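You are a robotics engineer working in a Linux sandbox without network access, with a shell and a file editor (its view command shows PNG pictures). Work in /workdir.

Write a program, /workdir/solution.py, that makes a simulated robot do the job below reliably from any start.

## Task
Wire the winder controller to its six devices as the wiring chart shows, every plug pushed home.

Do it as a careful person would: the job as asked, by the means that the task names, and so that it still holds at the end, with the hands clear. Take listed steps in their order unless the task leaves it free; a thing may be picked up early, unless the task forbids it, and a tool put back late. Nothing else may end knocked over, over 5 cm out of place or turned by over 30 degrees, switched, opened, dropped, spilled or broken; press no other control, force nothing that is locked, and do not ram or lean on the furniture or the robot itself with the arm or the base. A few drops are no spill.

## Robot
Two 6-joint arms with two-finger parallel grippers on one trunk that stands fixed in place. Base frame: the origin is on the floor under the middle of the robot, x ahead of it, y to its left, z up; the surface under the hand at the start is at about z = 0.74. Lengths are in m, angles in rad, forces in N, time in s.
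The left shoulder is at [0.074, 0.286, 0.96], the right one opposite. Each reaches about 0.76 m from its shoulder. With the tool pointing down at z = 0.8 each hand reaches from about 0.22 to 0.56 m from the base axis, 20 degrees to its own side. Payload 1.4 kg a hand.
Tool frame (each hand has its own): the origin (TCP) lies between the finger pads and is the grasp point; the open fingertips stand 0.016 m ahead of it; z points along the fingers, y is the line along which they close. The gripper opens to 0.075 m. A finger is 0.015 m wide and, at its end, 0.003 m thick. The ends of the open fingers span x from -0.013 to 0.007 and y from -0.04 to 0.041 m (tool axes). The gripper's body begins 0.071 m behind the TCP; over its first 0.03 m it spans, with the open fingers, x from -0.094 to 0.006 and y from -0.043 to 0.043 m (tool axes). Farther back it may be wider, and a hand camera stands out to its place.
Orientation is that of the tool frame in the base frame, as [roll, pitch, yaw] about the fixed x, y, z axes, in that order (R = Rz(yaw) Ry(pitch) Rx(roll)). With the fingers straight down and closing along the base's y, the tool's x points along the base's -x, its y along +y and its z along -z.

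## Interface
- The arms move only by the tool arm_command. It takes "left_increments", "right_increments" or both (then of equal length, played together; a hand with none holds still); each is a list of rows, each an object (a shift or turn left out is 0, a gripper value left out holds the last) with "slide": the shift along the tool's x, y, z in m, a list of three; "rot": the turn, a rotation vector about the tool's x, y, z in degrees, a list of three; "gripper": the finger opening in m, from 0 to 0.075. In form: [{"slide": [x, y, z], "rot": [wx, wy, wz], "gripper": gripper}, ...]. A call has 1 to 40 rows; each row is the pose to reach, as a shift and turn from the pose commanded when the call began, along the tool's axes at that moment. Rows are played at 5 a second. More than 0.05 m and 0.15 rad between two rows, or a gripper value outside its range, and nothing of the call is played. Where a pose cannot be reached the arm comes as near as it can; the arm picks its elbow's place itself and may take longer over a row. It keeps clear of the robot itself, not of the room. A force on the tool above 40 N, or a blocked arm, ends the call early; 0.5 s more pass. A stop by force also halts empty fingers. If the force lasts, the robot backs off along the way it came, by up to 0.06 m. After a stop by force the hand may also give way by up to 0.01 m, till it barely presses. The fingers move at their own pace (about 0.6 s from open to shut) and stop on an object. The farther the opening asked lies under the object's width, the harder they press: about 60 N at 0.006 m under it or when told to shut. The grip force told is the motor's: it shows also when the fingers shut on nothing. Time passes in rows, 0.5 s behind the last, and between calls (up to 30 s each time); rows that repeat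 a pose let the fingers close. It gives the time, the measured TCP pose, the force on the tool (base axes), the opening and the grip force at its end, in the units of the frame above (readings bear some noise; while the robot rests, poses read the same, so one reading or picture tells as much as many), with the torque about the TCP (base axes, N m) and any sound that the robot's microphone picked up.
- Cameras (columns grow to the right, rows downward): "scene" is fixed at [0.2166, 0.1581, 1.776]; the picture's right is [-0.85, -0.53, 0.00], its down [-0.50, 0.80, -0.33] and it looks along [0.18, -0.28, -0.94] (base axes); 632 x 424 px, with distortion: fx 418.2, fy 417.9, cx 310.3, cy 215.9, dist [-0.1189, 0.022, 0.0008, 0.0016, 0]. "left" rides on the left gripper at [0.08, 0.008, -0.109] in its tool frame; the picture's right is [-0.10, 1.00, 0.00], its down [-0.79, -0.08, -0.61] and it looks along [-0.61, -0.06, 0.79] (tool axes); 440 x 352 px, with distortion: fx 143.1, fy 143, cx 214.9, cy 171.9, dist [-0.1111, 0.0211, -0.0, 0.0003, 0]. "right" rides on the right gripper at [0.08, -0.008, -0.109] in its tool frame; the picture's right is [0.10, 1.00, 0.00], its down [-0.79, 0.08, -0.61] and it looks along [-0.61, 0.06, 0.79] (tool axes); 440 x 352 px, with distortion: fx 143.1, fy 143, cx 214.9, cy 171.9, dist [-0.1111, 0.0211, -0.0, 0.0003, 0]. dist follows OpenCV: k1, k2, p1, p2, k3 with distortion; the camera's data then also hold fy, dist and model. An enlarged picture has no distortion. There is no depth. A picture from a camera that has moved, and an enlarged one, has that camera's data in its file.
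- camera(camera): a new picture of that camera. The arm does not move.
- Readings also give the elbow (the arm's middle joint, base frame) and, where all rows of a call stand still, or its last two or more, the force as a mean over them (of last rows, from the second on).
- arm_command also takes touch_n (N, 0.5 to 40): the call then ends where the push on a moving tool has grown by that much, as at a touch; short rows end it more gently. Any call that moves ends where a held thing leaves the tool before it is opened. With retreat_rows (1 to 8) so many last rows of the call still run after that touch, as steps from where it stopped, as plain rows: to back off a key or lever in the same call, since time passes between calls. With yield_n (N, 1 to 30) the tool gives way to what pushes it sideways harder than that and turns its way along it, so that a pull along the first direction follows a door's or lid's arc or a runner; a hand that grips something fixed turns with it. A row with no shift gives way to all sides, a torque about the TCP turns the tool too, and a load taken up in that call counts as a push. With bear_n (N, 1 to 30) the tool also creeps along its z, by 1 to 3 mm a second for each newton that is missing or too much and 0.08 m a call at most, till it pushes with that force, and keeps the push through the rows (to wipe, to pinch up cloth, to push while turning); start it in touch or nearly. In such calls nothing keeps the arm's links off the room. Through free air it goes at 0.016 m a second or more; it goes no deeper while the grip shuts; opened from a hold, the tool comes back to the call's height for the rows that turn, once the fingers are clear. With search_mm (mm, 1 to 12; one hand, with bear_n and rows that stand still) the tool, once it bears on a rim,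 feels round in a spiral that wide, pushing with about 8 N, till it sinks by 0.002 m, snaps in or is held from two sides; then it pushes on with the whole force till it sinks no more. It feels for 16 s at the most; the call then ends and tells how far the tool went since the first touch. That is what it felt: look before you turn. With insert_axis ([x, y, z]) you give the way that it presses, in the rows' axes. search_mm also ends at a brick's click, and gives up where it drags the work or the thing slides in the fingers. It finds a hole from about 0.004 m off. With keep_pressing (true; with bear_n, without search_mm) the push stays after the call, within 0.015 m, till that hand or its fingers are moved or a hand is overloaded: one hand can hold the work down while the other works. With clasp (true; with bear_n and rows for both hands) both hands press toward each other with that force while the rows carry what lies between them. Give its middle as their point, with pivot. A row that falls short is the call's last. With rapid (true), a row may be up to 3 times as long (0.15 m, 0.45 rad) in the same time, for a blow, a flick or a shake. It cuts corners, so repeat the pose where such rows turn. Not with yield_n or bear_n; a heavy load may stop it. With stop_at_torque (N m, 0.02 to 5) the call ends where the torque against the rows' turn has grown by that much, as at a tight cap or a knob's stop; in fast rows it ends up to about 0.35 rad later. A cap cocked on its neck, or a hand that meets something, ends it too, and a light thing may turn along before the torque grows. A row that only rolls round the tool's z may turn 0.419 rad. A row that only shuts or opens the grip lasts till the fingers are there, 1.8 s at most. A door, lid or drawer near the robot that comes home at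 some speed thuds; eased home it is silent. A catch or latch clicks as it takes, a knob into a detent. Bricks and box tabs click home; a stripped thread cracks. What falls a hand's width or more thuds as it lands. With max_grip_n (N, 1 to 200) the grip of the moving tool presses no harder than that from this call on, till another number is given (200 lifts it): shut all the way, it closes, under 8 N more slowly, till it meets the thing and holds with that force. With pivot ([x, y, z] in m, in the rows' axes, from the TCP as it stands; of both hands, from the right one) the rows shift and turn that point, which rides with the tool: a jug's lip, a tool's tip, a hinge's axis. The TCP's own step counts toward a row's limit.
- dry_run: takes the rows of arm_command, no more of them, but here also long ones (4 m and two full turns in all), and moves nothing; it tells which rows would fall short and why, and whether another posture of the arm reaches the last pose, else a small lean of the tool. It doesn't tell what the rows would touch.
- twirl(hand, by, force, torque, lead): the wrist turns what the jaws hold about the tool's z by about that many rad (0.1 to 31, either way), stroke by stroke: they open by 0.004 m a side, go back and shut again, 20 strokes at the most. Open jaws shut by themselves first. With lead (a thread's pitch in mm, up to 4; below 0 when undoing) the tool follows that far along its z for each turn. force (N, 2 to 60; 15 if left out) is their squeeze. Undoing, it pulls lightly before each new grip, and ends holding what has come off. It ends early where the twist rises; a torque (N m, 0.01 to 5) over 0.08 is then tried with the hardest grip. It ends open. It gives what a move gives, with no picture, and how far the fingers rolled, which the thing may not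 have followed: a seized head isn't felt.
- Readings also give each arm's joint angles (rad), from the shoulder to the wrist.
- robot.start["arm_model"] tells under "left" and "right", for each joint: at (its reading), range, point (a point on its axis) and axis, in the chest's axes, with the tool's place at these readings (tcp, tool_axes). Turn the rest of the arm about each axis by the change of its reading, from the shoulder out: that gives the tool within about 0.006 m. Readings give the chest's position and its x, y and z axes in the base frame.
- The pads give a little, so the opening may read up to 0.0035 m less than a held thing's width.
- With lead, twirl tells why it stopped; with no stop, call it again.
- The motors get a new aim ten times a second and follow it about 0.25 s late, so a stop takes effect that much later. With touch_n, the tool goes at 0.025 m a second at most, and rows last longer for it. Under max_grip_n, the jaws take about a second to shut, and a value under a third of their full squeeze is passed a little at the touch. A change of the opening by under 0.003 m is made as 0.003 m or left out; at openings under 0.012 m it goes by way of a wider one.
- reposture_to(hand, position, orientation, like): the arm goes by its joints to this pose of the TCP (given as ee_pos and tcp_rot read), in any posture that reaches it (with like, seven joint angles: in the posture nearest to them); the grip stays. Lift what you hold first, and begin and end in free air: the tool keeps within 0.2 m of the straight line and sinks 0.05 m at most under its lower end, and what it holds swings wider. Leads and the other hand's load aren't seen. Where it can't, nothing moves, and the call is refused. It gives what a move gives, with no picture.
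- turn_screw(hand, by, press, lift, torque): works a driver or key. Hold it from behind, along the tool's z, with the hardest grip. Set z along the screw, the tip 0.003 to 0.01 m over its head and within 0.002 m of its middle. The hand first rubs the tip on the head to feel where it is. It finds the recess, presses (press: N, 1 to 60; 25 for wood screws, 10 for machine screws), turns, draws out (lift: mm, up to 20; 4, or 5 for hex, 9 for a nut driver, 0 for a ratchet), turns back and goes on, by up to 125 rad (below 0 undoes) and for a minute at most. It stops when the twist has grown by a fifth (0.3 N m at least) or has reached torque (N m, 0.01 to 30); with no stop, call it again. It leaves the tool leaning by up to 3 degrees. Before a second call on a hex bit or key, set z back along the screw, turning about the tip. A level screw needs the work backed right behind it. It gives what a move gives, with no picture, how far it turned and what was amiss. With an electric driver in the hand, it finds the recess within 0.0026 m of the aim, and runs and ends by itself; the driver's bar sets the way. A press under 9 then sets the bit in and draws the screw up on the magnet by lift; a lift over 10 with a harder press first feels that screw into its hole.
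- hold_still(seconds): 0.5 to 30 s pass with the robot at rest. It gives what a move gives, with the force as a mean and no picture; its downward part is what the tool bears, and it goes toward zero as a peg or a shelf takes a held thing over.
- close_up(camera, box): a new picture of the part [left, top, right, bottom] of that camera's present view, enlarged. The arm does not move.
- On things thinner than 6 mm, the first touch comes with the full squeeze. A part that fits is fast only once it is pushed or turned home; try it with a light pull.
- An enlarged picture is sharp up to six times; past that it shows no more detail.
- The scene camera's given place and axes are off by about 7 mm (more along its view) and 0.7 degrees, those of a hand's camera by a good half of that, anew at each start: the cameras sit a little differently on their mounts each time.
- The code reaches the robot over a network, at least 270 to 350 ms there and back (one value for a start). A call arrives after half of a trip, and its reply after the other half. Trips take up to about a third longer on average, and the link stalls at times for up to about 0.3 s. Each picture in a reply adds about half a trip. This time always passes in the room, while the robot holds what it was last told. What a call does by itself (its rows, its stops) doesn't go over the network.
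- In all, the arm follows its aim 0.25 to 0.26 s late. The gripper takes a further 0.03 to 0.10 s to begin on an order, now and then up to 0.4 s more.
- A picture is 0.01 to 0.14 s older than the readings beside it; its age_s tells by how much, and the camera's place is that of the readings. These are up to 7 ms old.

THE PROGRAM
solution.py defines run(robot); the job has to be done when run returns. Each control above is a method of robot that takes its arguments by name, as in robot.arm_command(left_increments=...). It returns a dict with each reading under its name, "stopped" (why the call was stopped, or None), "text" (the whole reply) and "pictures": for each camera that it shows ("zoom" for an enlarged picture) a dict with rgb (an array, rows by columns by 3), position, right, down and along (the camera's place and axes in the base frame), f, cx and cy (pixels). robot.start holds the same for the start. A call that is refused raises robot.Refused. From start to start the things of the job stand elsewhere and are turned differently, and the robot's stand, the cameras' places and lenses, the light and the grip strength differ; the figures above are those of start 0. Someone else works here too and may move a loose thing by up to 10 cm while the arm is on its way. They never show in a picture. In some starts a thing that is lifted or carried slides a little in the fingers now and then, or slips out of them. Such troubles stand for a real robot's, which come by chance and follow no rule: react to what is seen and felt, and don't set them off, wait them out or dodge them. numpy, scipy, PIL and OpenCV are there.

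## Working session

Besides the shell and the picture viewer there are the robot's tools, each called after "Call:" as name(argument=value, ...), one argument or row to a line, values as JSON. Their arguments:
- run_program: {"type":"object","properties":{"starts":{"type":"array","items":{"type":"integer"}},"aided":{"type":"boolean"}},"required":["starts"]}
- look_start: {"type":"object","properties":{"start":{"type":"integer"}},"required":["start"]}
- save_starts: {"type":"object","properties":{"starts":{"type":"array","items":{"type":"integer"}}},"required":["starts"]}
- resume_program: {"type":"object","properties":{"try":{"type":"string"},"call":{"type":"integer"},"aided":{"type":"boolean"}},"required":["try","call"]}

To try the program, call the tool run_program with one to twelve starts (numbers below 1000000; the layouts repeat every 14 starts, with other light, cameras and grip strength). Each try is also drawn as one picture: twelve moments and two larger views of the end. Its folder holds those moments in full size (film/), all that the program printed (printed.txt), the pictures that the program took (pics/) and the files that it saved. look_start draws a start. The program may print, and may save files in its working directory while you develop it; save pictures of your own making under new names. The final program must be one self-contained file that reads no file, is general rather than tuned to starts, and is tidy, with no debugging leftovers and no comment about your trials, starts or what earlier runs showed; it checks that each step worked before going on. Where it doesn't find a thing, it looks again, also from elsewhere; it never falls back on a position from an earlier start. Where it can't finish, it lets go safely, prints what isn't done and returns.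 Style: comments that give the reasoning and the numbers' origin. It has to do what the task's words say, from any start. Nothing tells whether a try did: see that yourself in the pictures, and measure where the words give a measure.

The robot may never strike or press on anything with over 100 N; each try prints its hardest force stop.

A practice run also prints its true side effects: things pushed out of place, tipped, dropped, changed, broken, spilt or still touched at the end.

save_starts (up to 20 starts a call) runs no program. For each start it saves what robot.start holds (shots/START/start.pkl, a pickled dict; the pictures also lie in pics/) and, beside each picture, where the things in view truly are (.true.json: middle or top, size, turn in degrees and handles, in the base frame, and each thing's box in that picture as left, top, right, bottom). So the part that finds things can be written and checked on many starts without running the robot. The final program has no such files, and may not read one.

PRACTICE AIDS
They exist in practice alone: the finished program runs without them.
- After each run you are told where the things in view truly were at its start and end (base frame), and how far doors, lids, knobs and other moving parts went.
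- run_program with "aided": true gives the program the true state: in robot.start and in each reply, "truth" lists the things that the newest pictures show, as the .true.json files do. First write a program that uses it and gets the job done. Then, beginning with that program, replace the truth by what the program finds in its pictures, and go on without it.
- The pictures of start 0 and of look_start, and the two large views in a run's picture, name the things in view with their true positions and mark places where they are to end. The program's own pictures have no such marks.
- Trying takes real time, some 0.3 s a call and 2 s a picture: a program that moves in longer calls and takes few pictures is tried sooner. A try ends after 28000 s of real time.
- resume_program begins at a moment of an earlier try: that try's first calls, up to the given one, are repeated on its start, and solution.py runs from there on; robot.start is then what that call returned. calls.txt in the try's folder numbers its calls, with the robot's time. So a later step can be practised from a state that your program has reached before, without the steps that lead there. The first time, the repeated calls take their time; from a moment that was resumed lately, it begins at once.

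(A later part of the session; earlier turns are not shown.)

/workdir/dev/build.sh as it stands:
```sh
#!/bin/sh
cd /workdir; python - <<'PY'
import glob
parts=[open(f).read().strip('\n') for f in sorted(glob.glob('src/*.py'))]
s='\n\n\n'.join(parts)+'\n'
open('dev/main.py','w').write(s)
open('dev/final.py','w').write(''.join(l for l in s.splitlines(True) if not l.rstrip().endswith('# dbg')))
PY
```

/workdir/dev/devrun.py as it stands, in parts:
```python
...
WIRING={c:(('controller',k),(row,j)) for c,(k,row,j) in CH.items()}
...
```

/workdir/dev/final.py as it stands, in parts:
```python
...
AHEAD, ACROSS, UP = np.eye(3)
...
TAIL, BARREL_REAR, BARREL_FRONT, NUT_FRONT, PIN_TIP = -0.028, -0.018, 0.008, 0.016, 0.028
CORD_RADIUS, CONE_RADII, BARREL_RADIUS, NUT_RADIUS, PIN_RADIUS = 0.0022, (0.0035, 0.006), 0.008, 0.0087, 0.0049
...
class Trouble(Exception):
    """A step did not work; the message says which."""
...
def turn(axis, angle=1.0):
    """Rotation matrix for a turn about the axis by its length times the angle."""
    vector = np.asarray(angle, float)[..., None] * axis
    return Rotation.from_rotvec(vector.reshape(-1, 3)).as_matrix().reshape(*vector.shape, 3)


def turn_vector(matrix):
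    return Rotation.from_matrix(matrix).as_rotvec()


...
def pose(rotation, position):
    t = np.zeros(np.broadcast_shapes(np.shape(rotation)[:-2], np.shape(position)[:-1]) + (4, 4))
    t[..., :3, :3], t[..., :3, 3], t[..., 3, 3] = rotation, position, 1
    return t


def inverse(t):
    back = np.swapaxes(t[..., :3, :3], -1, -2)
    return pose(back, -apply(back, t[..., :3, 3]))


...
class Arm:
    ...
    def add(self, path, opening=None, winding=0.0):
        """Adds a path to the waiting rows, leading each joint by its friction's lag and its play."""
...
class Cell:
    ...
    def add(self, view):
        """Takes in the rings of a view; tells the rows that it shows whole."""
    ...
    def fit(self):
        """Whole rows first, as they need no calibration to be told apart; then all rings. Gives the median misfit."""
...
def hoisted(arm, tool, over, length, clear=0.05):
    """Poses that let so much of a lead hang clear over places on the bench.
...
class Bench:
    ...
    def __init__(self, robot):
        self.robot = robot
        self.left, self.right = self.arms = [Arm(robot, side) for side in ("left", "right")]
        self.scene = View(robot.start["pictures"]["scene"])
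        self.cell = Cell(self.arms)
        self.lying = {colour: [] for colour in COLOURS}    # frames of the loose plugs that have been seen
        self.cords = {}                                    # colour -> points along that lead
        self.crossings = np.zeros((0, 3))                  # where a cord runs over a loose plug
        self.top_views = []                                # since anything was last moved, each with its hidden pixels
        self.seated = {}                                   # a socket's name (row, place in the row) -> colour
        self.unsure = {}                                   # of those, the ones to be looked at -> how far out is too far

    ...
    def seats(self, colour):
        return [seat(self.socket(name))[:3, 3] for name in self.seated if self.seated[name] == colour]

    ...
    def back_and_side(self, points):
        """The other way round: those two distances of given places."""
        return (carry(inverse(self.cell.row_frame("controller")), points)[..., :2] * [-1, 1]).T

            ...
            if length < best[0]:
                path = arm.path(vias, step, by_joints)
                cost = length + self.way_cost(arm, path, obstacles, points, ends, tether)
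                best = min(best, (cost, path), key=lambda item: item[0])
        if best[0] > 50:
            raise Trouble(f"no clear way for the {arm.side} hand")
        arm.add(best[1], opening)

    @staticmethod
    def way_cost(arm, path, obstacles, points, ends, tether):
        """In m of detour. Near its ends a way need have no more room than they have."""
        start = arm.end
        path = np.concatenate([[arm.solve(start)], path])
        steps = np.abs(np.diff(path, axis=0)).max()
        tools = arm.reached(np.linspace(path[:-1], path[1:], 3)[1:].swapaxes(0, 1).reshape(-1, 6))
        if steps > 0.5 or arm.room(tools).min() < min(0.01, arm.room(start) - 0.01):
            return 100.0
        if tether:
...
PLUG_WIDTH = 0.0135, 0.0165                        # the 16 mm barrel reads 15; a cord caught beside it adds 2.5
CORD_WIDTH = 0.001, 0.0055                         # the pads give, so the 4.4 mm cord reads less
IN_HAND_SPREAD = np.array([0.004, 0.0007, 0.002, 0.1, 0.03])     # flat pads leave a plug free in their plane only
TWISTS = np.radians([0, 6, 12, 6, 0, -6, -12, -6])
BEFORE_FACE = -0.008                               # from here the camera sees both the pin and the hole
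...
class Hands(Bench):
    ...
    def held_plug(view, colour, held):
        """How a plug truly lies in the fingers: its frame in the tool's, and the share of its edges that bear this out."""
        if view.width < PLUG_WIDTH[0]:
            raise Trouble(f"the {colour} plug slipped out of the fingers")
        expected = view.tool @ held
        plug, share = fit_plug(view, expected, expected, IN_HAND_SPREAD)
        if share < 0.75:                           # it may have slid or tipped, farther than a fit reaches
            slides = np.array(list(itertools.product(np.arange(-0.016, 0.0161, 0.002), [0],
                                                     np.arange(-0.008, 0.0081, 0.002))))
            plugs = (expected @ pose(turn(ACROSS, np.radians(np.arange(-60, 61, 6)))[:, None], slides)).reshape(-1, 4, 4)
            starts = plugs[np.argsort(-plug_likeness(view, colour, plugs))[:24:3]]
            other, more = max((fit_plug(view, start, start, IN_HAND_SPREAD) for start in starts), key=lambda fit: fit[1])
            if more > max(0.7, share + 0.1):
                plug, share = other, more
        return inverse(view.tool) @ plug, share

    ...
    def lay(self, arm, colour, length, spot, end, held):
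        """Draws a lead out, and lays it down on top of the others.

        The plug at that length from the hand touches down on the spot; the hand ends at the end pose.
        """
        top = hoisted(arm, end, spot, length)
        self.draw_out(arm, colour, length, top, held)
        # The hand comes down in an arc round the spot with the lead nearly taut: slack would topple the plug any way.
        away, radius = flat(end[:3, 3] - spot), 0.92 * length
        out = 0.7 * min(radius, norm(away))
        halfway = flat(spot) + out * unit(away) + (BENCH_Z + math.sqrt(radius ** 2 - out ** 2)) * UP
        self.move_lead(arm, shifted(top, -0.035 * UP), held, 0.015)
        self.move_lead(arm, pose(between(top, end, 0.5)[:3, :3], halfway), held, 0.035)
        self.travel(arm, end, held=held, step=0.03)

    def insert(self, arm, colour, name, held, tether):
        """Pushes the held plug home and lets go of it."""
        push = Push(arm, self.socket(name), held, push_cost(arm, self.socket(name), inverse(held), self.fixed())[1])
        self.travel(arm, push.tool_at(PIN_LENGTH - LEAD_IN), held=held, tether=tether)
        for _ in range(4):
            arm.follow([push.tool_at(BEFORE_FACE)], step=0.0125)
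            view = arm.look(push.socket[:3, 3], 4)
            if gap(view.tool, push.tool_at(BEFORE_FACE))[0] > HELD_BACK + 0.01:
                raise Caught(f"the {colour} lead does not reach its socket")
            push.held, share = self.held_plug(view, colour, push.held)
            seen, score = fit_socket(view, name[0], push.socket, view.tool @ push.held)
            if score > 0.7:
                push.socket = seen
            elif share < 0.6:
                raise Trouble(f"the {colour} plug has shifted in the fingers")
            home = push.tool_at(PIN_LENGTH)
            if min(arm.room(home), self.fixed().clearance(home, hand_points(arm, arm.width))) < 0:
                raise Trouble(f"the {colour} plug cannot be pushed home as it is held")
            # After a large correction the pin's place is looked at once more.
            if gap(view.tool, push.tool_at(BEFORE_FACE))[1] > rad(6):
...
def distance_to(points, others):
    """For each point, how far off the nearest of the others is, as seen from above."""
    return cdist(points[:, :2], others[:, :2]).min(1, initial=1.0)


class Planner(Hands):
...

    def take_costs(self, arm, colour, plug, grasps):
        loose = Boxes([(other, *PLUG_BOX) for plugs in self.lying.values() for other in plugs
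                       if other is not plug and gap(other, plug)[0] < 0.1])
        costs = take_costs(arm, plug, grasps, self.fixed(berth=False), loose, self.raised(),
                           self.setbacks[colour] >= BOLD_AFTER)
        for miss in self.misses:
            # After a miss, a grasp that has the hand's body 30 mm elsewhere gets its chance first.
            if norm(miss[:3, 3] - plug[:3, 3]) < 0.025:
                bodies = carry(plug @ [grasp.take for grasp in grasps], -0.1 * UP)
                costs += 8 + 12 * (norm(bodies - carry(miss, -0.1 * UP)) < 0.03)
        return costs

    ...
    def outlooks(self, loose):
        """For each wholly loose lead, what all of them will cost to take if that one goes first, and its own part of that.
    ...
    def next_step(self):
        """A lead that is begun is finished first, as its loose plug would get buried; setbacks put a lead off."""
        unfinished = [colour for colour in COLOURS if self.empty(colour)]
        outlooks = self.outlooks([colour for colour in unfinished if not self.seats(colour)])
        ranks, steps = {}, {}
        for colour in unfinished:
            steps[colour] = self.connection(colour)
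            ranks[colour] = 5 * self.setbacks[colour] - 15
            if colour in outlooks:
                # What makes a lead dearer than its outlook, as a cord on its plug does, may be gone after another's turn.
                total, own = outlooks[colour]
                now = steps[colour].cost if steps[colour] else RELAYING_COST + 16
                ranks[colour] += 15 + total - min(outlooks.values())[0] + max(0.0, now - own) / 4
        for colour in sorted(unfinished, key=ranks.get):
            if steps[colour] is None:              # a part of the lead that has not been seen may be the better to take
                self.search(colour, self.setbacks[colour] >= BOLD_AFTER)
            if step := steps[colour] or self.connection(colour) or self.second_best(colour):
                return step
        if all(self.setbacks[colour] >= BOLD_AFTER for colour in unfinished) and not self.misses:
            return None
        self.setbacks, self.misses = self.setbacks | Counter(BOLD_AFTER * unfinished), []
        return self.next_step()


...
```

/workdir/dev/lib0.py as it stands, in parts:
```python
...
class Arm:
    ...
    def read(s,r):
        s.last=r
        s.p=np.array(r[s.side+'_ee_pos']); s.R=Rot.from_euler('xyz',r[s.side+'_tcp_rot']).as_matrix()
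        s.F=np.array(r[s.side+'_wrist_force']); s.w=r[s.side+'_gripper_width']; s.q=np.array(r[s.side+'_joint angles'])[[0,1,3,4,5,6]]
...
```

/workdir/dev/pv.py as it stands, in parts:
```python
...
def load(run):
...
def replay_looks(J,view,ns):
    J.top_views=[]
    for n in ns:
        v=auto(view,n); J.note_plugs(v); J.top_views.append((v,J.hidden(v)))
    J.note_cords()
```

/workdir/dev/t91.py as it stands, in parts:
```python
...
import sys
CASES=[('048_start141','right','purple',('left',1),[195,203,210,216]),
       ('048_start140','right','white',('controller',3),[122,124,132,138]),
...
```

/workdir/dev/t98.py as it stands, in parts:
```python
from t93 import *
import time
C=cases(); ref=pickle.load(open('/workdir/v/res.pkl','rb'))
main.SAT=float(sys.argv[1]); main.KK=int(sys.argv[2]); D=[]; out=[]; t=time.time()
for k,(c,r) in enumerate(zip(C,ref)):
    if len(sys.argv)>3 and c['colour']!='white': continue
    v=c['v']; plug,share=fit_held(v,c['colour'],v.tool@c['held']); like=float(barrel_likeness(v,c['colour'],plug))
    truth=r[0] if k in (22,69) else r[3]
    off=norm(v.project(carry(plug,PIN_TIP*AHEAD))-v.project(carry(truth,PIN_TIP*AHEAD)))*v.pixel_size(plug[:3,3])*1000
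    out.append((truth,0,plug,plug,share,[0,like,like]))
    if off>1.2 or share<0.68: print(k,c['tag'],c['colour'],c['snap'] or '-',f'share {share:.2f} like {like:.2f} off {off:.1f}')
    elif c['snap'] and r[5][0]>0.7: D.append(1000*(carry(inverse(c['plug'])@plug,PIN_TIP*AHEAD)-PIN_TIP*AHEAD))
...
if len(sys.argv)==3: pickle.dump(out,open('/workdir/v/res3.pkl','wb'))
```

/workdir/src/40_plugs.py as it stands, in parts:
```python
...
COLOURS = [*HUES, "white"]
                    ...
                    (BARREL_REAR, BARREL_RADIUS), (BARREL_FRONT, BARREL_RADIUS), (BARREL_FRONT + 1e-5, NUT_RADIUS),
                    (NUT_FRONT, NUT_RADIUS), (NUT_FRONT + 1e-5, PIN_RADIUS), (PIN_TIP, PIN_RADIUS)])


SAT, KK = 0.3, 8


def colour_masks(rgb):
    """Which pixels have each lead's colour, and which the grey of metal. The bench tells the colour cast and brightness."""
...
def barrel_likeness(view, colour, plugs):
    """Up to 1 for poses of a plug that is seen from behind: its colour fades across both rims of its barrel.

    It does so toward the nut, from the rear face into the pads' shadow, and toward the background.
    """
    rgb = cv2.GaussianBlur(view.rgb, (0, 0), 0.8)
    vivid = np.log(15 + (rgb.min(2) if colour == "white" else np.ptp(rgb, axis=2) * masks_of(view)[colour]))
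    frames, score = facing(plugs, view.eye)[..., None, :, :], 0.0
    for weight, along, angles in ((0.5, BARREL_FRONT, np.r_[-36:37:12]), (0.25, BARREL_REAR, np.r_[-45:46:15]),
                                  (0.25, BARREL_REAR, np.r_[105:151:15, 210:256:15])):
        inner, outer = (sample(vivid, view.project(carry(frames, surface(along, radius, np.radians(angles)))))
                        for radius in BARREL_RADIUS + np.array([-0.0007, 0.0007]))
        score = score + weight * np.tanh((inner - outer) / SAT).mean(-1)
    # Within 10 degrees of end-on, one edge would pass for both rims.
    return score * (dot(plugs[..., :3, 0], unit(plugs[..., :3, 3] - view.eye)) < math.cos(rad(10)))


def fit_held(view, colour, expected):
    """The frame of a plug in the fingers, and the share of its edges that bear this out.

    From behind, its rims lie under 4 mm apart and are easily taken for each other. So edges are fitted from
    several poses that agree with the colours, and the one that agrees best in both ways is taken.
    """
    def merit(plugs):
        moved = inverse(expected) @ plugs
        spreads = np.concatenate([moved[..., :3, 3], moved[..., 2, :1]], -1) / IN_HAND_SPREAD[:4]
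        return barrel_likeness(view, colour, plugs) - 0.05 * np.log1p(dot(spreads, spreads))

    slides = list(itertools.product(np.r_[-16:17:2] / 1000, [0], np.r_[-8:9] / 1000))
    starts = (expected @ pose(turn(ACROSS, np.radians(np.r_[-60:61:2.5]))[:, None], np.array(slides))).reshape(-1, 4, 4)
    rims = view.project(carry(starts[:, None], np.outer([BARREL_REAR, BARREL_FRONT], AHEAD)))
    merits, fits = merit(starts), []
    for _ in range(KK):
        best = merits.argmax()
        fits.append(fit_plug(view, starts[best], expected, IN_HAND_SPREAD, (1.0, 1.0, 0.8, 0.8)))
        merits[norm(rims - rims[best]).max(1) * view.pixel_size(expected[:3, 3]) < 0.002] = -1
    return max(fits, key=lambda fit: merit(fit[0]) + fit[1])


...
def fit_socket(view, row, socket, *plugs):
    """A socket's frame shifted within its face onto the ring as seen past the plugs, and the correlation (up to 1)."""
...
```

```bash
cd /workdir; python - <<'E'
def sub(p,old,new):
    s=open(p).read(); assert s.count(old)==1,(p,old); open(p,'w').write(s.replace(old,new))
p='src/40_plugs.py'
sub(p,'''SAT, KK = 0.3, 8


''','')
sub(p,'''        score = score + weight * np.tanh((inner - outer) / SAT).mean(-1)
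''','''        # The nut is some 15 % duller than a white barrel; a harder contrast, as of a socket's ring, counts little more.
        score = score + weight * np.tanh((inner - outer) / 0.15).mean(-1)
''')
sub(p,'for _ in range(KK):','for _ in range(10):')
sub(p,'merit(fit[0]) + fit[1])','merit(fit[0]) + 1.5 * fit[1])')
sub(p,'''def fit_held(view, colour, expected):
    """The frame of a plug in the fingers, and the share of its edges that bear this out.

    From behind, its rims lie under 4 mm apart and are easily taken for each other. So edges are fitted from
    several poses that agree with the colours, and the one that agrees best in both ways is taken.
    """''','''def fit_held(view, colour, expected):
    """The frame of a plug that may have slid or tipped in the fingers, and the share of its edges that bear it out.

    From behind, the nut's two rims lie under 4 mm apart and are easily taken for each other. So edges are fitted
    from ten poses 2 mm apart that agree with the colours, and the one that agrees best in both ways is taken.
    """''')
sub(p,'''    starts = (expected @ pose(turn(ACROSS, np.radians(np.r_[-60:61:2.5]))[:, None], np.array(slides))).reshape(-1, 4, 4)
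''','''    starts = (expected @ pose(turn(ACROSS, np.radians(np.r_[-60:61:2.5]))[:, None], slides)).reshape(-1, 4, 4)
''')
sub(p,'''                    (NUT_FRONT, NUT_RADIUS), (NUT_FRONT + 1e-5, PIN_RADIUS), (PIN_TIP, PIN_RADIUS)])
''','''                    (NUT_FRONT, NUT_RADIUS), (NUT_FRONT + 1e-5, PIN_RADIUS), (PIN_TIP, PIN_RADIUS)])
IN_HAND_SPREAD = np.array([0.004, 0.0007, 0.002, 0.1, 0.03])     # flat pads leave a plug free in their plane only
''')
p='src/70_hands.py'
sub(p,'''IN_HAND_SPREAD = np.array([0.004, 0.0007, 0.002, 0.1, 0.03])     # flat pads leave a plug free in their plane only
''','')
s=open(p).read(); a=s.index('    @staticmethod\n    def held_plug'); b=s.index('    @staticmethod\n    def let_go')
open(p,'w').write(s[:a]+s[b:])
sub(p,'''            push.held, share = self.held_plug(view, colour, push.held)
            seen, score = fit_socket(view, name[0], push.socket, view.tool @ push.held)
''','''            if view.width < PLUG_WIDTH[0]:
                raise Trouble(f"the {colour} plug slipped out of the fingers")
            plug, share = fit_held(view, colour, view.tool @ push.held)
            moved = inverse(view.tool @ push.held) @ plug  # dbg
            print("  in hand", np.round(moved[:3, 3] * 1000, 1), np.round(np.degrees(turn_vector(moved[:3, :3])), 1), f"{share:.2f}", view.width)  # dbg
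            push.held = inverse(view.tool) @ plug
            seen, score = fit_socket(view, name[0], push.socket, plug)
''')
sub(p,'''        top = hoisted(arm, end, spot, length)
''','''        top = hoisted(arm, end, spot, length)
        self.laid.append(colour)
''')
sub('src/60_bench.py','''        self.top_views = []                                # since''','''        self.laid = []                                     # the leads that were laid down, the uppermost last
        self.top_views = []                                # since''')
p='src/80_job.py'
sub(p,'''    def take_costs(self, arm, colour, plug, grasps):''','''    def covered(self, colour):
        """Whether a wholly loose lead has been laid across this one."""
        later = itertools.takewhile(lambda other: other != colour, reversed(self.laid))
        return any((distance_to(self.cords[other], self.cords[colour]) < 0.015).any()
                   for other in later if not self.seats(other))

    def take_costs(self, arm, colour, plug, grasps):''')
sub(p,'''                ranks[colour] += 15 + total - min(outlooks.values())[0] + max(0.0, now - own) / 4
''','''                ranks[colour] += 15 + total - min(outlooks.values())[0] + max(0.0, now - own) / 4
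                # Hoisted from under a loose lead, it would lift that one too and might drop it off the bench.
                ranks[colour] += 40 * self.covered(colour)
''')
E
sh dev/build.sh; awk 'length>124' dev/final.py; cd dev; python t98.py 0 0; cat > t100.py <<'E'
from pv import *
J,view=load('048_start141')
for c in ('blue','red','white','yellow'):
    for n in WIRING[c]: J.seated[n]=c
J.laid=['blue','red','white','yellow','purple','purple','purple']; J.setbacks['purple']=2; J.left.parked=True
J.lying={c:[] for c in COLOURS}
replay_looks(J,view,[225,227])
print({c:[np.round(J.back_and_side(p[:3,3]),3) for p in J.lying[c]] for c in ('purple','orange')},J.covered('orange'),J.covered('purple'))
J.search=lambda *a:print('search',a)
s=J.next_step(); print(type(s).__name__,s.colour,s.arm.side,s.cost,s.name,s.hold[:3,3])
E
python t100.py
```

```text
7 140/138 white - share 0.73 like 0.42 off 4.9
15 147/328 yellow - share 0.92 like 0.94 off 1.4
92 107/10 yellow - share 0.85 like 0.98 off 1.4
197 119/19 white - share 0.90 like 0.82 off 20.3
288 110/0 blue snap share 0.85 like 0.93 off 1.2
300 110/12 yellow snap share 0.68 like 0.98 off 0.2
['0', '0'] 174 tip vs logged: mean [-0.0726 -0.0195 -0.0049] sd [0.7357 0.2006 0.3862] max [4.8829 1.2049 3.9973] 0.46988326546392944
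survey: misfit 0.31 {'controller': [0.514, -0.105, -0.014, -0.006], 'right': [0.364, -0.444, -1.589, -0.008], 'left': [0.374, 0.237, 1.569, -0.006]}
{'purple': [array([0.298, 0.098]), array([0.14 , 0.306])], 'orange': [array([ 0.194, -0.179]), array([0.261, 0.302])]} True False
    orange rank 41.2 outlook [6.4 1.1] 5.9 right ('left', 0) [0.257 0.201]
    purple rank 12.5 outlook [6.4 0.8] 10.7 right ('left', 1) [0.378 0.203]
Connection purple right 10.733081599015787 ('left', 1) [0.3784 0.2027 0.7468]
```

```bash
cd /workdir && sh dev/build.sh && wc -l dev/final.py && grep -n -i -E "dbg|DEBUG|\bSAT\b|\bKK\b|truth|start 0|trial|earlier run" dev/final.py | head -20; python -m pyflakes dev/final.py 2>&1 | head; diff <(cat solution.py) dev/final.py | head -300
```

```text
2389 dev/final.py
python3.13: No module named pyflakes
675a676
> IN_HAND_SPREAD = np.array([0.004, 0.0007, 0.002, 0.1, 0.03])     # flat pads leave a plug free in their plane only
809c810
< def fit_plug(view, plug, expected, spread):
---
> def fit_plug(view, plug, expected, spread, reaches=(2.5, 2.0, 1.5, 1.0, 0.8, 0.8)):
812a814
>     Round by round, an edge is sought so many mm to each side of where it should be.
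822c824
<     for reach in (2.5, 2.0, 1.5, 1.0, 0.8, 0.8):   # mm to each side of where an edge should be
---
>     for reach in reaches:
850a853,892
> def barrel_likeness(view, colour, plugs):
>     """Up to 1 for poses of a plug that is seen from behind: its colour fades across both rims of its barrel.
> 
>     It does so toward the nut, from the rear face into the pads' shadow, and toward the background.
>     """
>     rgb = cv2.GaussianBlur(view.rgb, (0, 0), 0.8)
>     vivid = np.log(15 + (rgb.min(2) if colour == "white" else np.ptp(rgb, axis=2) * masks_of(view)[colour]))
>     frames, score = facing(plugs, view.eye)[..., None, :, :], 0.0
>     for weight, along, angles in ((0.5, BARREL_FRONT, np.r_[-36:37:12]), (0.25, BARREL_REAR, np.r_[-45:46:15]),
>                                   (0.25, BARREL_REAR, np.r_[105:151:15, 210:256:15])):
>         inner, outer = (sample(vivid, view.project(carry(frames, surface(along, radius, np.radians(angles)))))
>                         for radius in BARREL_RADIUS + np.array([-0.0007, 0.0007]))
>         # The nut is some 15 % duller than a white barrel; a harder contrast, as of a socket's ring, counts little more.
>         score = score + weight * np.tanh((inner - outer) / 0.15).mean(-1)
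>     # Within 10 degrees of end-on, one edge would pass for both rims.
>     return score * (dot(plugs[..., :3, 0], unit(plugs[..., :3, 3] - view.eye)) < math.cos(rad(10)))
> 
> 
> def fit_held(view, colour, expected):
>     """The frame of a plug that may have slid or tipped in the fingers, and the share of its edges that bear it out.
> 
>     From behind, the nut's two rims lie under 4 mm apart and are easily taken for each other. So edges are fitted
>     from ten poses 2 mm apart that agree with the colours, and the one that agrees best in both ways is taken.
>     """
>     def merit(plugs):
>         moved = inverse(expected) @ plugs
>         spreads = np.concatenate([moved[..., :3, 3], moved[..., 2, :1]], -1) / IN_HAND_SPREAD[:4]
>         return barrel_likeness(view, colour, plugs) - 0.05 * np.log1p(dot(spreads, spreads))
> 
>     slides = list(itertools.product(np.r_[-16:17:2] / 1000, [0], np.r_[-8:9] / 1000))
>     starts = (expected @ pose(turn(ACROSS, np.radians(np.r_[-60:61:2.5]))[:, None], slides)).reshape(-1, 4, 4)
>     rims = view.project(carry(starts[:, None], np.outer([BARREL_REAR, BARREL_FRONT], AHEAD)))
>     merits, fits = merit(starts), []
>     for _ in range(10):
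>         best = merits.argmax()
>         fits.append(fit_plug(view, starts[best], expected, IN_HAND_SPREAD, (1.0, 1.0, 0.8, 0.8)))
>         merits[norm(rims - rims[best]).max(1) * view.pixel_size(expected[:3, 3]) < 0.002] = -1
>     return max(fits, key=lambda fit: merit(fit[0]) + 1.5 * fit[1])
> 
> 
1349a1392
>         self.laid = []                                     # the leads that were laid down, the uppermost last
1609d1651
< IN_HAND_SPREAD = np.array([0.004, 0.0007, 0.002, 0.1, 0.03])     # flat pads leave a plug free in their plane only
1758,1774d1799
<     def held_plug(view, colour, held):
<         """How a plug truly lies in the fingers: its frame in the tool's, and the share of its edges that bear this out."""
<         if view.width < PLUG_WIDTH[0]:
<             raise Trouble(f"the {colour} plug slipped out of the fingers")
<         expected = view.tool @ held
<         plug, share = fit_plug(view, expected, expected, IN_HAND_SPREAD)
<         if share < 0.75:                           # it may have slid or tipped, farther than a fit reaches
<             slides = np.array(list(itertools.product(np.arange(-0.016, 0.0161, 0.002), [0],
<                                                      np.arange(-0.008, 0.0081, 0.002))))
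<             plugs = (expected @ pose(turn(ACROSS, np.radians(np.arange(-60, 61, 6)))[:, None], slides)).reshape(-1, 4, 4)
<             starts = plugs[np.argsort(-plug_likeness(view, colour, plugs))[:24:3]]
<             other, more = max((fit_plug(view, start, start, IN_HAND_SPREAD) for start in starts), key=lambda fit: fit[1])
<             if more > max(0.7, share + 0.1):
<                 plug, share = other, more
<         return inverse(view.tool) @ plug, share
< 
<     @staticmethod
1838a1864
>         self.laid.append(colour)
1857,1858c1883,1887
<             push.held, share = self.held_plug(view, colour, push.held)
<             seen, score = fit_socket(view, name[0], push.socket, view.tool @ push.held)
---
>             if view.width < PLUG_WIDTH[0]:
>                 raise Trouble(f"the {colour} plug slipped out of the fingers")
>             plug, share = fit_held(view, colour, view.tool @ push.held)
>             push.held = inverse(view.tool) @ plug
>             seen, score = fit_socket(view, name[0], push.socket, plug)
1981a2011,2016
>     def covered(self, colour):
>         """Whether a wholly loose lead has been laid across this one."""
>         later = itertools.takewhile(lambda other: other != colour, reversed(self.laid))
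>         return any((distance_to(self.cords[other], self.cords[colour]) < 0.015).any()
>                    for other in later if not self.seats(other))
> 
2172a2208,2209
>                 # Hoisted from under a loose lead, it would lift that one too and might drop it off the bench.
>                 ranks[colour] += 40 * self.covered(colour)
```

```bash
cd /workdir && cat > dev/unused.py <<'E'
import ast,sys,re,collections
s=open('dev/final.py').read()
t=ast.parse(s)
defs=[]
for n in ast.walk(t):
    if isinstance(n,(ast.FunctionDef,ast.ClassDef)): defs.append(n.name)
for n in t.body:
    if isinstance(n,ast.Assign):
        for x in n.targets:
            for y in ast.walk(x):
                if isinstance(y,ast.Name): defs.append(y.id)
    if isinstance(n,(ast.Import,ast.ImportFrom)):
        for a in n.names: defs.append((a.asname or a.name).split('.')[0])
uses=collections.Counter()
for n in ast.walk(t):
    if isinstance(n,ast.Name) and isinstance(n.ctx,ast.Load): uses[n.id]+=1
    if isinstance(n,ast.Attribute) and isinstance(n.ctx,ast.Load): uses[n.attr]+=1
print([d for d in defs if not uses[d]])
# attributes stored never loaded
st={n.attr for n in ast.walk(t) if isinstance(n,ast.Attribute) and isinstance(n.ctx,ast.Store)}
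print([a for a in st if not uses[a]])
# undefined names
import builtins
names=set(defs)|set(dir(builtins))
for n in ast.walk(t):
    if isinstance(n,ast.Name) and isinstance(n.ctx,ast.Store): names.add(n.id)
    if isinstance(n,ast.arg): names.add(n.arg)
    if isinstance(n,ast.ExceptHandler) and n.name: names.add(n.name)
print({n.id for n in ast.walk(t) if isinstance(n,ast.Name) and n.id not in names})
E
python dev/unused.py; cp dev/final.py dev/final_D.py; cp dev/final.py solution.py; rm -rf src_v14; cp -r src src_v14; python -c "import solution"
```

```text
['run']
[]
set()
```

Call:
run_program(
  starts=[143,144,145,146,155],
)

```text
start 143: the program ran to its end; ended at 959 s after 346 calls; force stops 1, the hardest at 42 N; side effects: none; picture: runs/050_start143/film.png
truly, at the start (base frame, m): orange lead middle [0.321, 0.0, 0.743]; orange plug middle [0.327, 0.234, 0.748], turned -2.0 degrees; orange plug middle [0.314, -0.233, 0.748], turned 178.0 degrees; purple lead middle [0.471, -0.119, 0.744]; purple plug middle [0.43, 0.111, 0.749], turned 19.0 degrees; purple plug middle [0.507, -0.35, 0.748], turned -167.0 degrees; yellow lead middle [0.377, -0.1, 0.743]; yellow plug middle [0.351, 0.132, 0.748], turned 7.0 degrees; yellow plug middle [0.404, -0.333, 0.748], turned -174.0 degrees; red lead middle [0.275, -0.079, 0.743]; red plug middle [0.24, 0.153, 0.748], turned 8.0 degrees; red plug middle [0.309, -0.31, 0.748], turned -172.0 degrees; blue lead middle [0.514, 0.058, 0.743]; blue plug middle [0.537, 0.291, 0.748], turned -8.0 degrees; blue plug middle [0.496, -0.175, 0.748], turned 178.0 degrees; white lead middle [0.453, 0.015, 0.744]
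truly, at the end (base frame, m): orange lead middle [0.322, 0.094, 0.764]; orange plug middle [0.285, 0.274, 0.782], turned 0.0 degrees; orange plug middle [0.504, 0.04, 0.782], turned 90.0 degrees; purple lead middle [0.362, 0.077, 0.76]; purple plug middle [0.504, -0.02, 0.782], turned -90.0 degrees; purple plug middle [0.375, 0.274, 0.782], turned 0.0 degrees; yellow lead middle [0.387, 0.147, 0.759]; yellow plug middle [0.465, 0.274, 0.782], turned 0.0 degrees; yellow plug middle [0.504, 0.1, 0.782], turned -90.0 degrees; red lead middle [0.326, -0.21, 0.76]; red plug middle [0.285, -0.374, 0.782], turned -180.0 degrees; red plug middle [0.504, -0.2, 0.782], turned -91.0 degrees; blue lead middle [0.366, -0.232, 0.778]; blue plug middle [0.503, -0.141, 0.782], turned -89.0 degrees; blue plug middle [0.375, -0.374, 0.782], turned 180.0 degrees; white lead middle [0.408, -0.188, 0.761]
The yellow lead goes from controller socket 1 to left socket 3
The orange lead goes from controller socket 2 to left socket 1
The purple lead goes from controller socket 3 to left socket 2
The white lead goes from controller socket 4 to right socket 1
The blue lead goes from controller socket 5 to right socket 2
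The red lead goes from controller socket 6 to right socket 3
Connection of the blue lead by the left hand
Connection of the blue lead by the right hand
Connection of the yellow lead by the left hand
Connection of the yellow lead by the left hand
Connection of the purple lead by the right hand
Connection of the purple lead by the left hand
Connection of the white lead by the right hand
Connection of the white lead by the right hand
Connection of the white lead by the right hand
Connection of the white lead by the right hand
Connection of the red lead by the right hand
Connection of the red lead by the right hand
Connection of the orange lead by the right hand
Trouble: the orange plug did not go home
Connection of the orange lead by the right hand
Trouble: the orange plug did not go home
Connection of the orange lead by the left hand
Connection of the orange lead by the left hand
Connection of the orange lead by the left hand
All twelve plugs are home.

start 144: the program ran to its end; ended at 811 s after 293 calls; force stops 0; side effects: none; picture: runs/050_start144/film.png
truly, at the start (base frame, m): orange lead middle [0.364, -0.027, 0.743]; orange plug middle [0.358, 0.207, 0.748], turned 1.0 degrees; orange plug middle [0.368, -0.261, 0.748], turned -179.0 degrees; purple lead middle [0.567, -0.045, 0.743]; purple plug middle [0.572, 0.189, 0.748], turned -1.0 degrees; purple plug middle [0.558, -0.279, 0.749], turned 178.0 degrees; yellow lead middle [0.392, -0.119, 0.743]; yellow plug middle [0.383, 0.115, 0.748], turned 2.0 degrees; yellow plug middle [0.4, -0.353, 0.748], turned -178.0 degrees; red lead middle [0.314, -0.155, 0.743]; red plug middle [0.281, 0.077, 0.748], turned 8.0 degrees; red plug middle [0.347, -0.386, 0.748], turned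 -172.0 degrees; blue lead middle [0.556, -0.156, 0.743]; blue plug middle [0.549, 0.076, 0.748], turned -1.0 degrees; blue plug middle [0.57, -0.389, 0.748], turned -177.0 degrees; white lead middle [0.444, -0.066, 0.743]
truly, at the end (base frame, m): orange lead middle [0.373, 0.042, 0.76]; orange plug middle [0.335, 0.224, 0.782], turned 1.0 degrees; orange plug middle [0.552, -0.01, 0.783], turned -89.0 degrees; purple lead middle [0.415, 0.024, 0.758]; purple plug middle [0.425, 0.224, 0.782], turned 0.0 degrees; purple plug middle [0.554, -0.07, 0.783], turned -88.0 degrees; yellow lead middle [0.486, 0.06, 0.769]; yellow plug middle [0.515, 0.224, 0.782], turned 1.0 degrees; yellow plug middle [0.554, 0.05, 0.782], turned -90.0 degrees; red lead middle [0.379, -0.258, 0.76]; red plug middle [0.554, -0.25, 0.782], turned -90.0 degrees; red plug middle [0.335, -0.424, 0.782], turned 180.0 degrees; blue lead middle [0.425, -0.239, 0.756]; blue plug middle [0.554, -0.19, 0.782], turned -90.0 degrees; blue plug middle [0.425, -0.424, 0.782], turned 180.0 degrees; white lead middle [0.458, -0.234, 0.76]
The yellow lead goes from controller socket 1 to left socket 3
The orange lead goes from controller socket 2 to left socket 1
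The purple lead goes from controller socket 3 to left socket 2
The white lead goes from controller socket 4 to right socket 1
The blue lead goes from controller socket 5 to right socket 2
The red lead goes from controller socket 6 to right socket 3
Connection of the blue lead by the right hand
Connection of the blue lead by the right hand
Connection of the white lead by the right hand
Connection of the white lead by the right hand
Connection of the purple lead by the left hand
Connection of the purple lead by the left hand
Connection of the red lead by the right hand
Connection of the red lead by the right hand
Connection of the orange lead by the right hand
Connection of the orange lead by the right hand
Connection of the orange lead by the right hand
Trouble: the fingers were held up
Connection of the orange lead by the left hand
Trouble: the left hand was stopped on its way: row 25 (row 25: the arm would meet the robot's body; short by 0.029 m and 0.035 rad)
Connection of the orange lead by the left hand
Trouble: the left hand was stopped on its way: row 8 (row 8: the arm would meet the robot's body; short by 0.006 m and 0.017 rad)
Connection of the orange lead by the right hand
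Connection of the yellow lead by the right hand
Connection of the yellow lead by the left hand
Connection of the yellow lead by the left hand
Connection of the orange lead by the right hand
All twelve plugs are home.

start 145: the program ran to its end; ended at 699 s after 240 calls; force stops 0; side effects: none; picture: runs/050_start145/film.png
truly, at the start (base frame, m): orange lead middle [0.28, 0.02, 0.743]; orange plug middle [0.269, 0.254, 0.748], turned 3.0 degrees; orange plug middle [0.291, -0.214, 0.748], turned -177.0 degrees; purple lead middle [0.453, -0.11, 0.743]; purple plug middle [0.428, 0.121, 0.748], turned 3.0 degrees; purple plug middle [0.498, -0.338, 0.748], turned -173.0 degrees; yellow lead middle [0.339, -0.013, 0.743]; yellow plug middle [0.336, 0.221, 0.748], turned 1.0 degrees; yellow plug middle [0.342, -0.246, 0.748], turned -179.0 degrees; red lead middle [0.239, -0.089, 0.743]; red plug middle [0.245, 0.145, 0.748], turned -2.0 degrees; red plug middle [0.232, -0.323, 0.748], turned 178.0 degrees; blue lead middle [0.482, -0.027, 0.744]; blue plug middle [0.503, 0.206, 0.748], turned -4.0 degrees; blue plug middle [0.442, -0.257, 0.749], turned 169.0 degrees; white lead middle [0.396, -0.006, 0.743]
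truly, at the end (base frame, m): orange lead middle [0.33, 0.095, 0.761]; orange plug middle [0.285, 0.274, 0.782], turned 0.0 degrees; orange plug middle [0.504, 0.04, 0.782], turned -90.0 degrees; purple lead middle [0.359, 0.086, 0.76]; purple plug middle [0.375, 0.274, 0.782], turned -1.0 degrees; purple plug middle [0.503, -0.02, 0.782], turned -92.0 degrees; yellow lead middle [0.389, 0.14, 0.76]; yellow plug middle [0.465, 0.274, 0.782], turned 0.0 degrees; yellow plug middle [0.504, 0.1, 0.782], turned -90.0 degrees; red lead middle [0.329, -0.207, 0.761]; red plug middle [0.285, -0.374, 0.782], turned -180.0 degrees; red plug middle [0.504, -0.2, 0.783], turned -90.0 degrees; blue lead middle [0.367, -0.186, 0.759]; blue plug middle [0.504, -0.14, 0.782], turned -90.0 degrees; blue plug middle [0.375, -0.374, 0.782], turned -180.0 degrees; white lead middle [0.408, -0.185, 0.759]
The yellow lead goes from controller socket 1 to left socket 3
The orange lead goes from controller socket 2 to left socket 1
The purple lead goes from controller socket 3 to left socket 2
The white lead goes from controller socket 4 to right socket 1
The blue lead goes from controller socket 5 to right socket 2
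The red lead goes from controller socket 6 to right socket 3
Connection of the blue lead by the right hand
Connection of the blue lead by the right hand
Connection of the white lead by the right hand
Connection of the white lead by the right hand
Connection of the purple lead by the right hand
Connection of the purple lead by the right hand
Connection of the purple lead by the left hand
Connection of the purple lead by the left hand
Connection of the red lead by the right hand
Connection of the red lead by the right hand
Connection of the yellow lead by the left hand
Connection of the yellow lead by the left hand
Connection of the orange lead by the right hand
Connection of the orange lead by the left hand
All twelve plugs are home.

start 146: the program ran to its end; ended at 613 s after 218 calls; force stops 0; side effects: none; picture: runs/050_start146/film.png
truly, at the start (base frame, m): orange lead middle [0.223, -0.036, 0.744]; orange plug middle [0.256, 0.196, 0.748], turned -8.0 degrees; orange plug middle [0.178, -0.265, 0.749], turned 168.0 degrees; purple lead middle [0.418, -0.147, 0.744]; purple plug middle [0.375, 0.075, 0.748], turned -5.0 degrees; purple plug middle [0.455, -0.369, 0.748], turned 172.0 degrees; yellow lead middle [0.308, -0.174, 0.743]; yellow plug middle [0.277, 0.058, 0.748], turned 8.0 degrees; yellow plug middle [0.338, -0.406, 0.748], turned -172.0 degrees; red lead middle [0.189, -0.129, 0.743]; red plug middle [0.182, 0.103, 0.748], turned 2.0 degrees; red plug middle [0.204, -0.361, 0.748], turned 178.0 degrees; blue lead middle [0.417, -0.117, 0.743]; blue plug middle [0.431, 0.116, 0.748], turned -1.0 degrees; blue plug middle [0.391, -0.35, 0.748], turned 174.0 degrees; white lead middle [0.344, -0.063, 0.743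]
truly, at the end (base frame, m): orange lead middle [0.274, 0.041, 0.759]; orange plug middle [0.235, 0.224, 0.782], turned 0.0 degrees; orange plug middle [0.454, -0.01, 0.782], turned -90.0 degrees; purple lead middle [0.313, 0.026, 0.76]; purple plug middle [0.325, 0.224, 0.782], turned 0.0 degrees; purple plug middle [0.454, -0.07, 0.782], turned -90.0 degrees; yellow lead middle [0.396, 0.08, 0.821]; yellow plug middle [0.454, 0.05, 0.782], turned 90.0 degrees; yellow plug middle [0.415, 0.224, 0.782], turned 180.0 degrees; red lead middle [0.28, -0.257, 0.761]; red plug middle [0.454, -0.25, 0.783], turned -90.0 degrees; red plug middle [0.235, -0.424, 0.782], turned 180.0 degrees; blue lead middle [0.31, -0.244, 0.758]; blue plug middle [0.454, -0.19, 0.782], turned -90.0 degrees; blue plug middle [0.325, -0.424, 0.782], turned -180.0 degrees; white lead middle [0.358, -0.234, 0.76]
The yellow lead goes from controller socket 1 to left socket 3
The orange lead goes from controller socket 2 to left socket 1
The purple lead goes from controller socket 3 to left socket 2
The white lead goes from controller socket 4 to right socket 1
The blue lead goes from controller socket 5 to right socket 2
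The red lead goes from controller socket 6 to right socket 3
Connection of the blue lead by the right hand
Connection of the blue lead by the right hand
Connection of the white lead by the right hand
Connection of the white lead by the right hand
Connection of the orange lead by the right hand
Connection of the orange lead by the right hand
Connection of the purple lead by the right hand
Connection of the purple lead by the right hand
Connection of the red lead by the right hand
Connection of the red lead by the right hand
Relaying of the yellow lead by the left hand
Connection of the yellow lead by the left hand
Connection of the yellow lead by the left hand
All twelve plugs are home.

start 155: the program ran to its end; ended at 656 s after 235 calls; force stops 0; side effects: none; picture: runs/050_start155/film.png
truly, at the start (base frame, m): orange lead middle [0.304, -0.046, 0.743]; orange plug middle [0.283, 0.187, 0.748], turned 5.0 degrees; orange plug middle [0.325, -0.279, 0.748], turned -175.0 degrees; purple lead middle [0.471, -0.259, 0.743]; purple plug middle [0.426, -0.03, 0.748], turned 11.0 degrees; purple plug middle [0.515, -0.489, 0.748], turned -169.0 degrees; yellow lead middle [0.369, -0.179, 0.743]; yellow plug middle [0.341, 0.04, 0.748], turned -13.0 degrees; yellow plug middle [0.43, -0.396, 0.748], turned -178.0 degrees; red lead middle [0.261, -0.126, 0.743]; red plug middle [0.25, 0.108, 0.748], turned 3.0 degrees; red plug middle [0.272, -0.36, 0.748], turned -177.0 degrees; blue lead middle [0.511, -0.014, 0.743]; blue plug middle [0.542, 0.218, 0.748], turned -8.0 degrees; blue plug middle [0.48, -0.246, 0.748], turned 173.0 degrees; white lead middle [0.379, -0.075, 0.744]
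truly, at the end (base frame, m): orange lead middle [0.325, 0.043, 0.762]; orange plug middle [0.285, 0.224, 0.782], turned 1.0 degrees; orange plug middle [0.504, -0.01, 0.782], turned -91.0 degrees; purple lead middle [0.362, 0.027, 0.759]; purple plug middle [0.375, 0.224, 0.782], turned 0.0 degrees; purple plug middle [0.504, -0.07, 0.782], turned -89.0 degrees; yellow lead middle [0.431, 0.069, 0.767]; yellow plug middle [0.465, 0.223, 0.781], turned -1.0 degrees; yellow plug middle [0.504, 0.05, 0.782], turned -90.0 degrees; red lead middle [0.331, -0.256, 0.76]; red plug middle [0.285, -0.424, 0.782], turned -179.0 degrees; red plug middle [0.504, -0.25, 0.782], turned -90.0 degrees; blue lead middle [0.366, -0.238, 0.758]; blue plug middle [0.504, -0.19, 0.782], turned -90.0 degrees; blue plug middle [0.375, -0.424, 0.782], turned -180.0 degrees; white lead middle [0.407, -0.235, 0.763]
The yellow lead goes from controller socket 1 to left socket 3
The orange lead goes from controller socket 2 to left socket 1
The purple lead goes from controller socket 3 to left socket 2
The white lead goes from controller socket 4 to right socket 1
The blue lead goes from controller socket 5 to right socket 2
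The red lead goes from controller socket 6 to right socket 3
Connection of the blue lead by the right hand
Connection of the blue lead by the right hand
Connection of the red lead by the right hand
Connection of the red lead by the right hand
Connection of the white lead by the right hand
Connection of the white lead by the right hand
Connection of the yellow lead by the right hand
Connection of the yellow lead by the left hand
Connection of the purple lead by the right hand
Connection of the purple lead by the right hand
Connection of the purple lead by the right hand
Connection of the orange lead by the right hand
Connection of the orange lead by the right hand
All twelve plugs are home.
```

```bash
cd /workdir; for s in 143 144 145 146 155; do echo $s; grep close_up runs/050_start$s/calls.txt | tail -6 | cut -c1-150; done; cat dev/mont.py; ls runs/050_start143 runs/050_start143/film
```

```text
143
329 915.5 s close_up
333 924.1 s close_up
337 937.6 s close_up
340 945.2 s close_up
342 949.4 s close_up
345 955.5 s close_up
144
277 773.1 s close_up
281 782.5 s close_up
285 795.0 s close_up
287 797.7 s close_up
289 801.9 s close_up
292 808.0 s close_up
145
223 651.1 s close_up
227 663.0 s close_up
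231 677.2 s close_up
234 685.4 s close_up
236 689.7 s close_up
239 696.2 s close_up
146
201 568.0 s close_up
205 577.0 s close_up
210 596.6 s close_up
212 599.5 s close_up
214 603.8 s close_up
217 610.1 s close_up
155
219 615.8 s close_up
223 625.4 s close_up
227 638.4 s close_up
229 641.8 s close_up
231 646.1 s close_up
234 652.4 s close_up
import sys,cv2,numpy as np,glob,json
run,cols=sys.argv[1],int(sys.argv[2])
calls=[l.split() for l in open(f'/workdir/runs/{run}/calls.txt') if l.split()[0].isdigit() and 'close_up' in l]
have=sorted(glob.glob(f'/workdir/runs/{run}/pics/*_zoom.png'))
assert len(calls)==len(have),(len(calls),len(have))
F={int(c[0]):(f,c[1]) for c,f in zip(calls,have)}
ids=[]
for part in sys.argv[3].split(','):
    if '-' in part:
        a,b=map(int,part.split('-')); ids+=[i for i in F if a<=i<=b]
    else: ids.append(int(part))
w=int(sys.argv[4]) if len(sys.argv)>4 else 440
ims=[]
for i in ids:
    im=cv2.imread(F[i][0])[::-1,::-1].copy()
    im=cv2.resize(im,(w,w*4//5),interpolation=cv2.INTER_AREA); cv2.putText(im,f'{i} {F[i][1]}',(5,20),0,0.6,(0,255,255),2); ims.append(im)
while len(ims)%cols: ims.append(0*ims[0])
cv2.imwrite('/workdir/v/m.png',np.vstack([np.hstack(ims[i:i+cols]) for i in range(0,len(ims),cols)]))
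print(ids)
runs/050_start143:
calls.txt
film
film.png
pics
printed.txt
solution.py

runs/050_start143/film:
00_0s.png
01_27s.png
02_82s.png
03_115s.png
04_151s.png
05_227s.png
06_290s.png
07_415s.png
08_522s.png
09_654s.png
10_901s.png
11_959s.png
```

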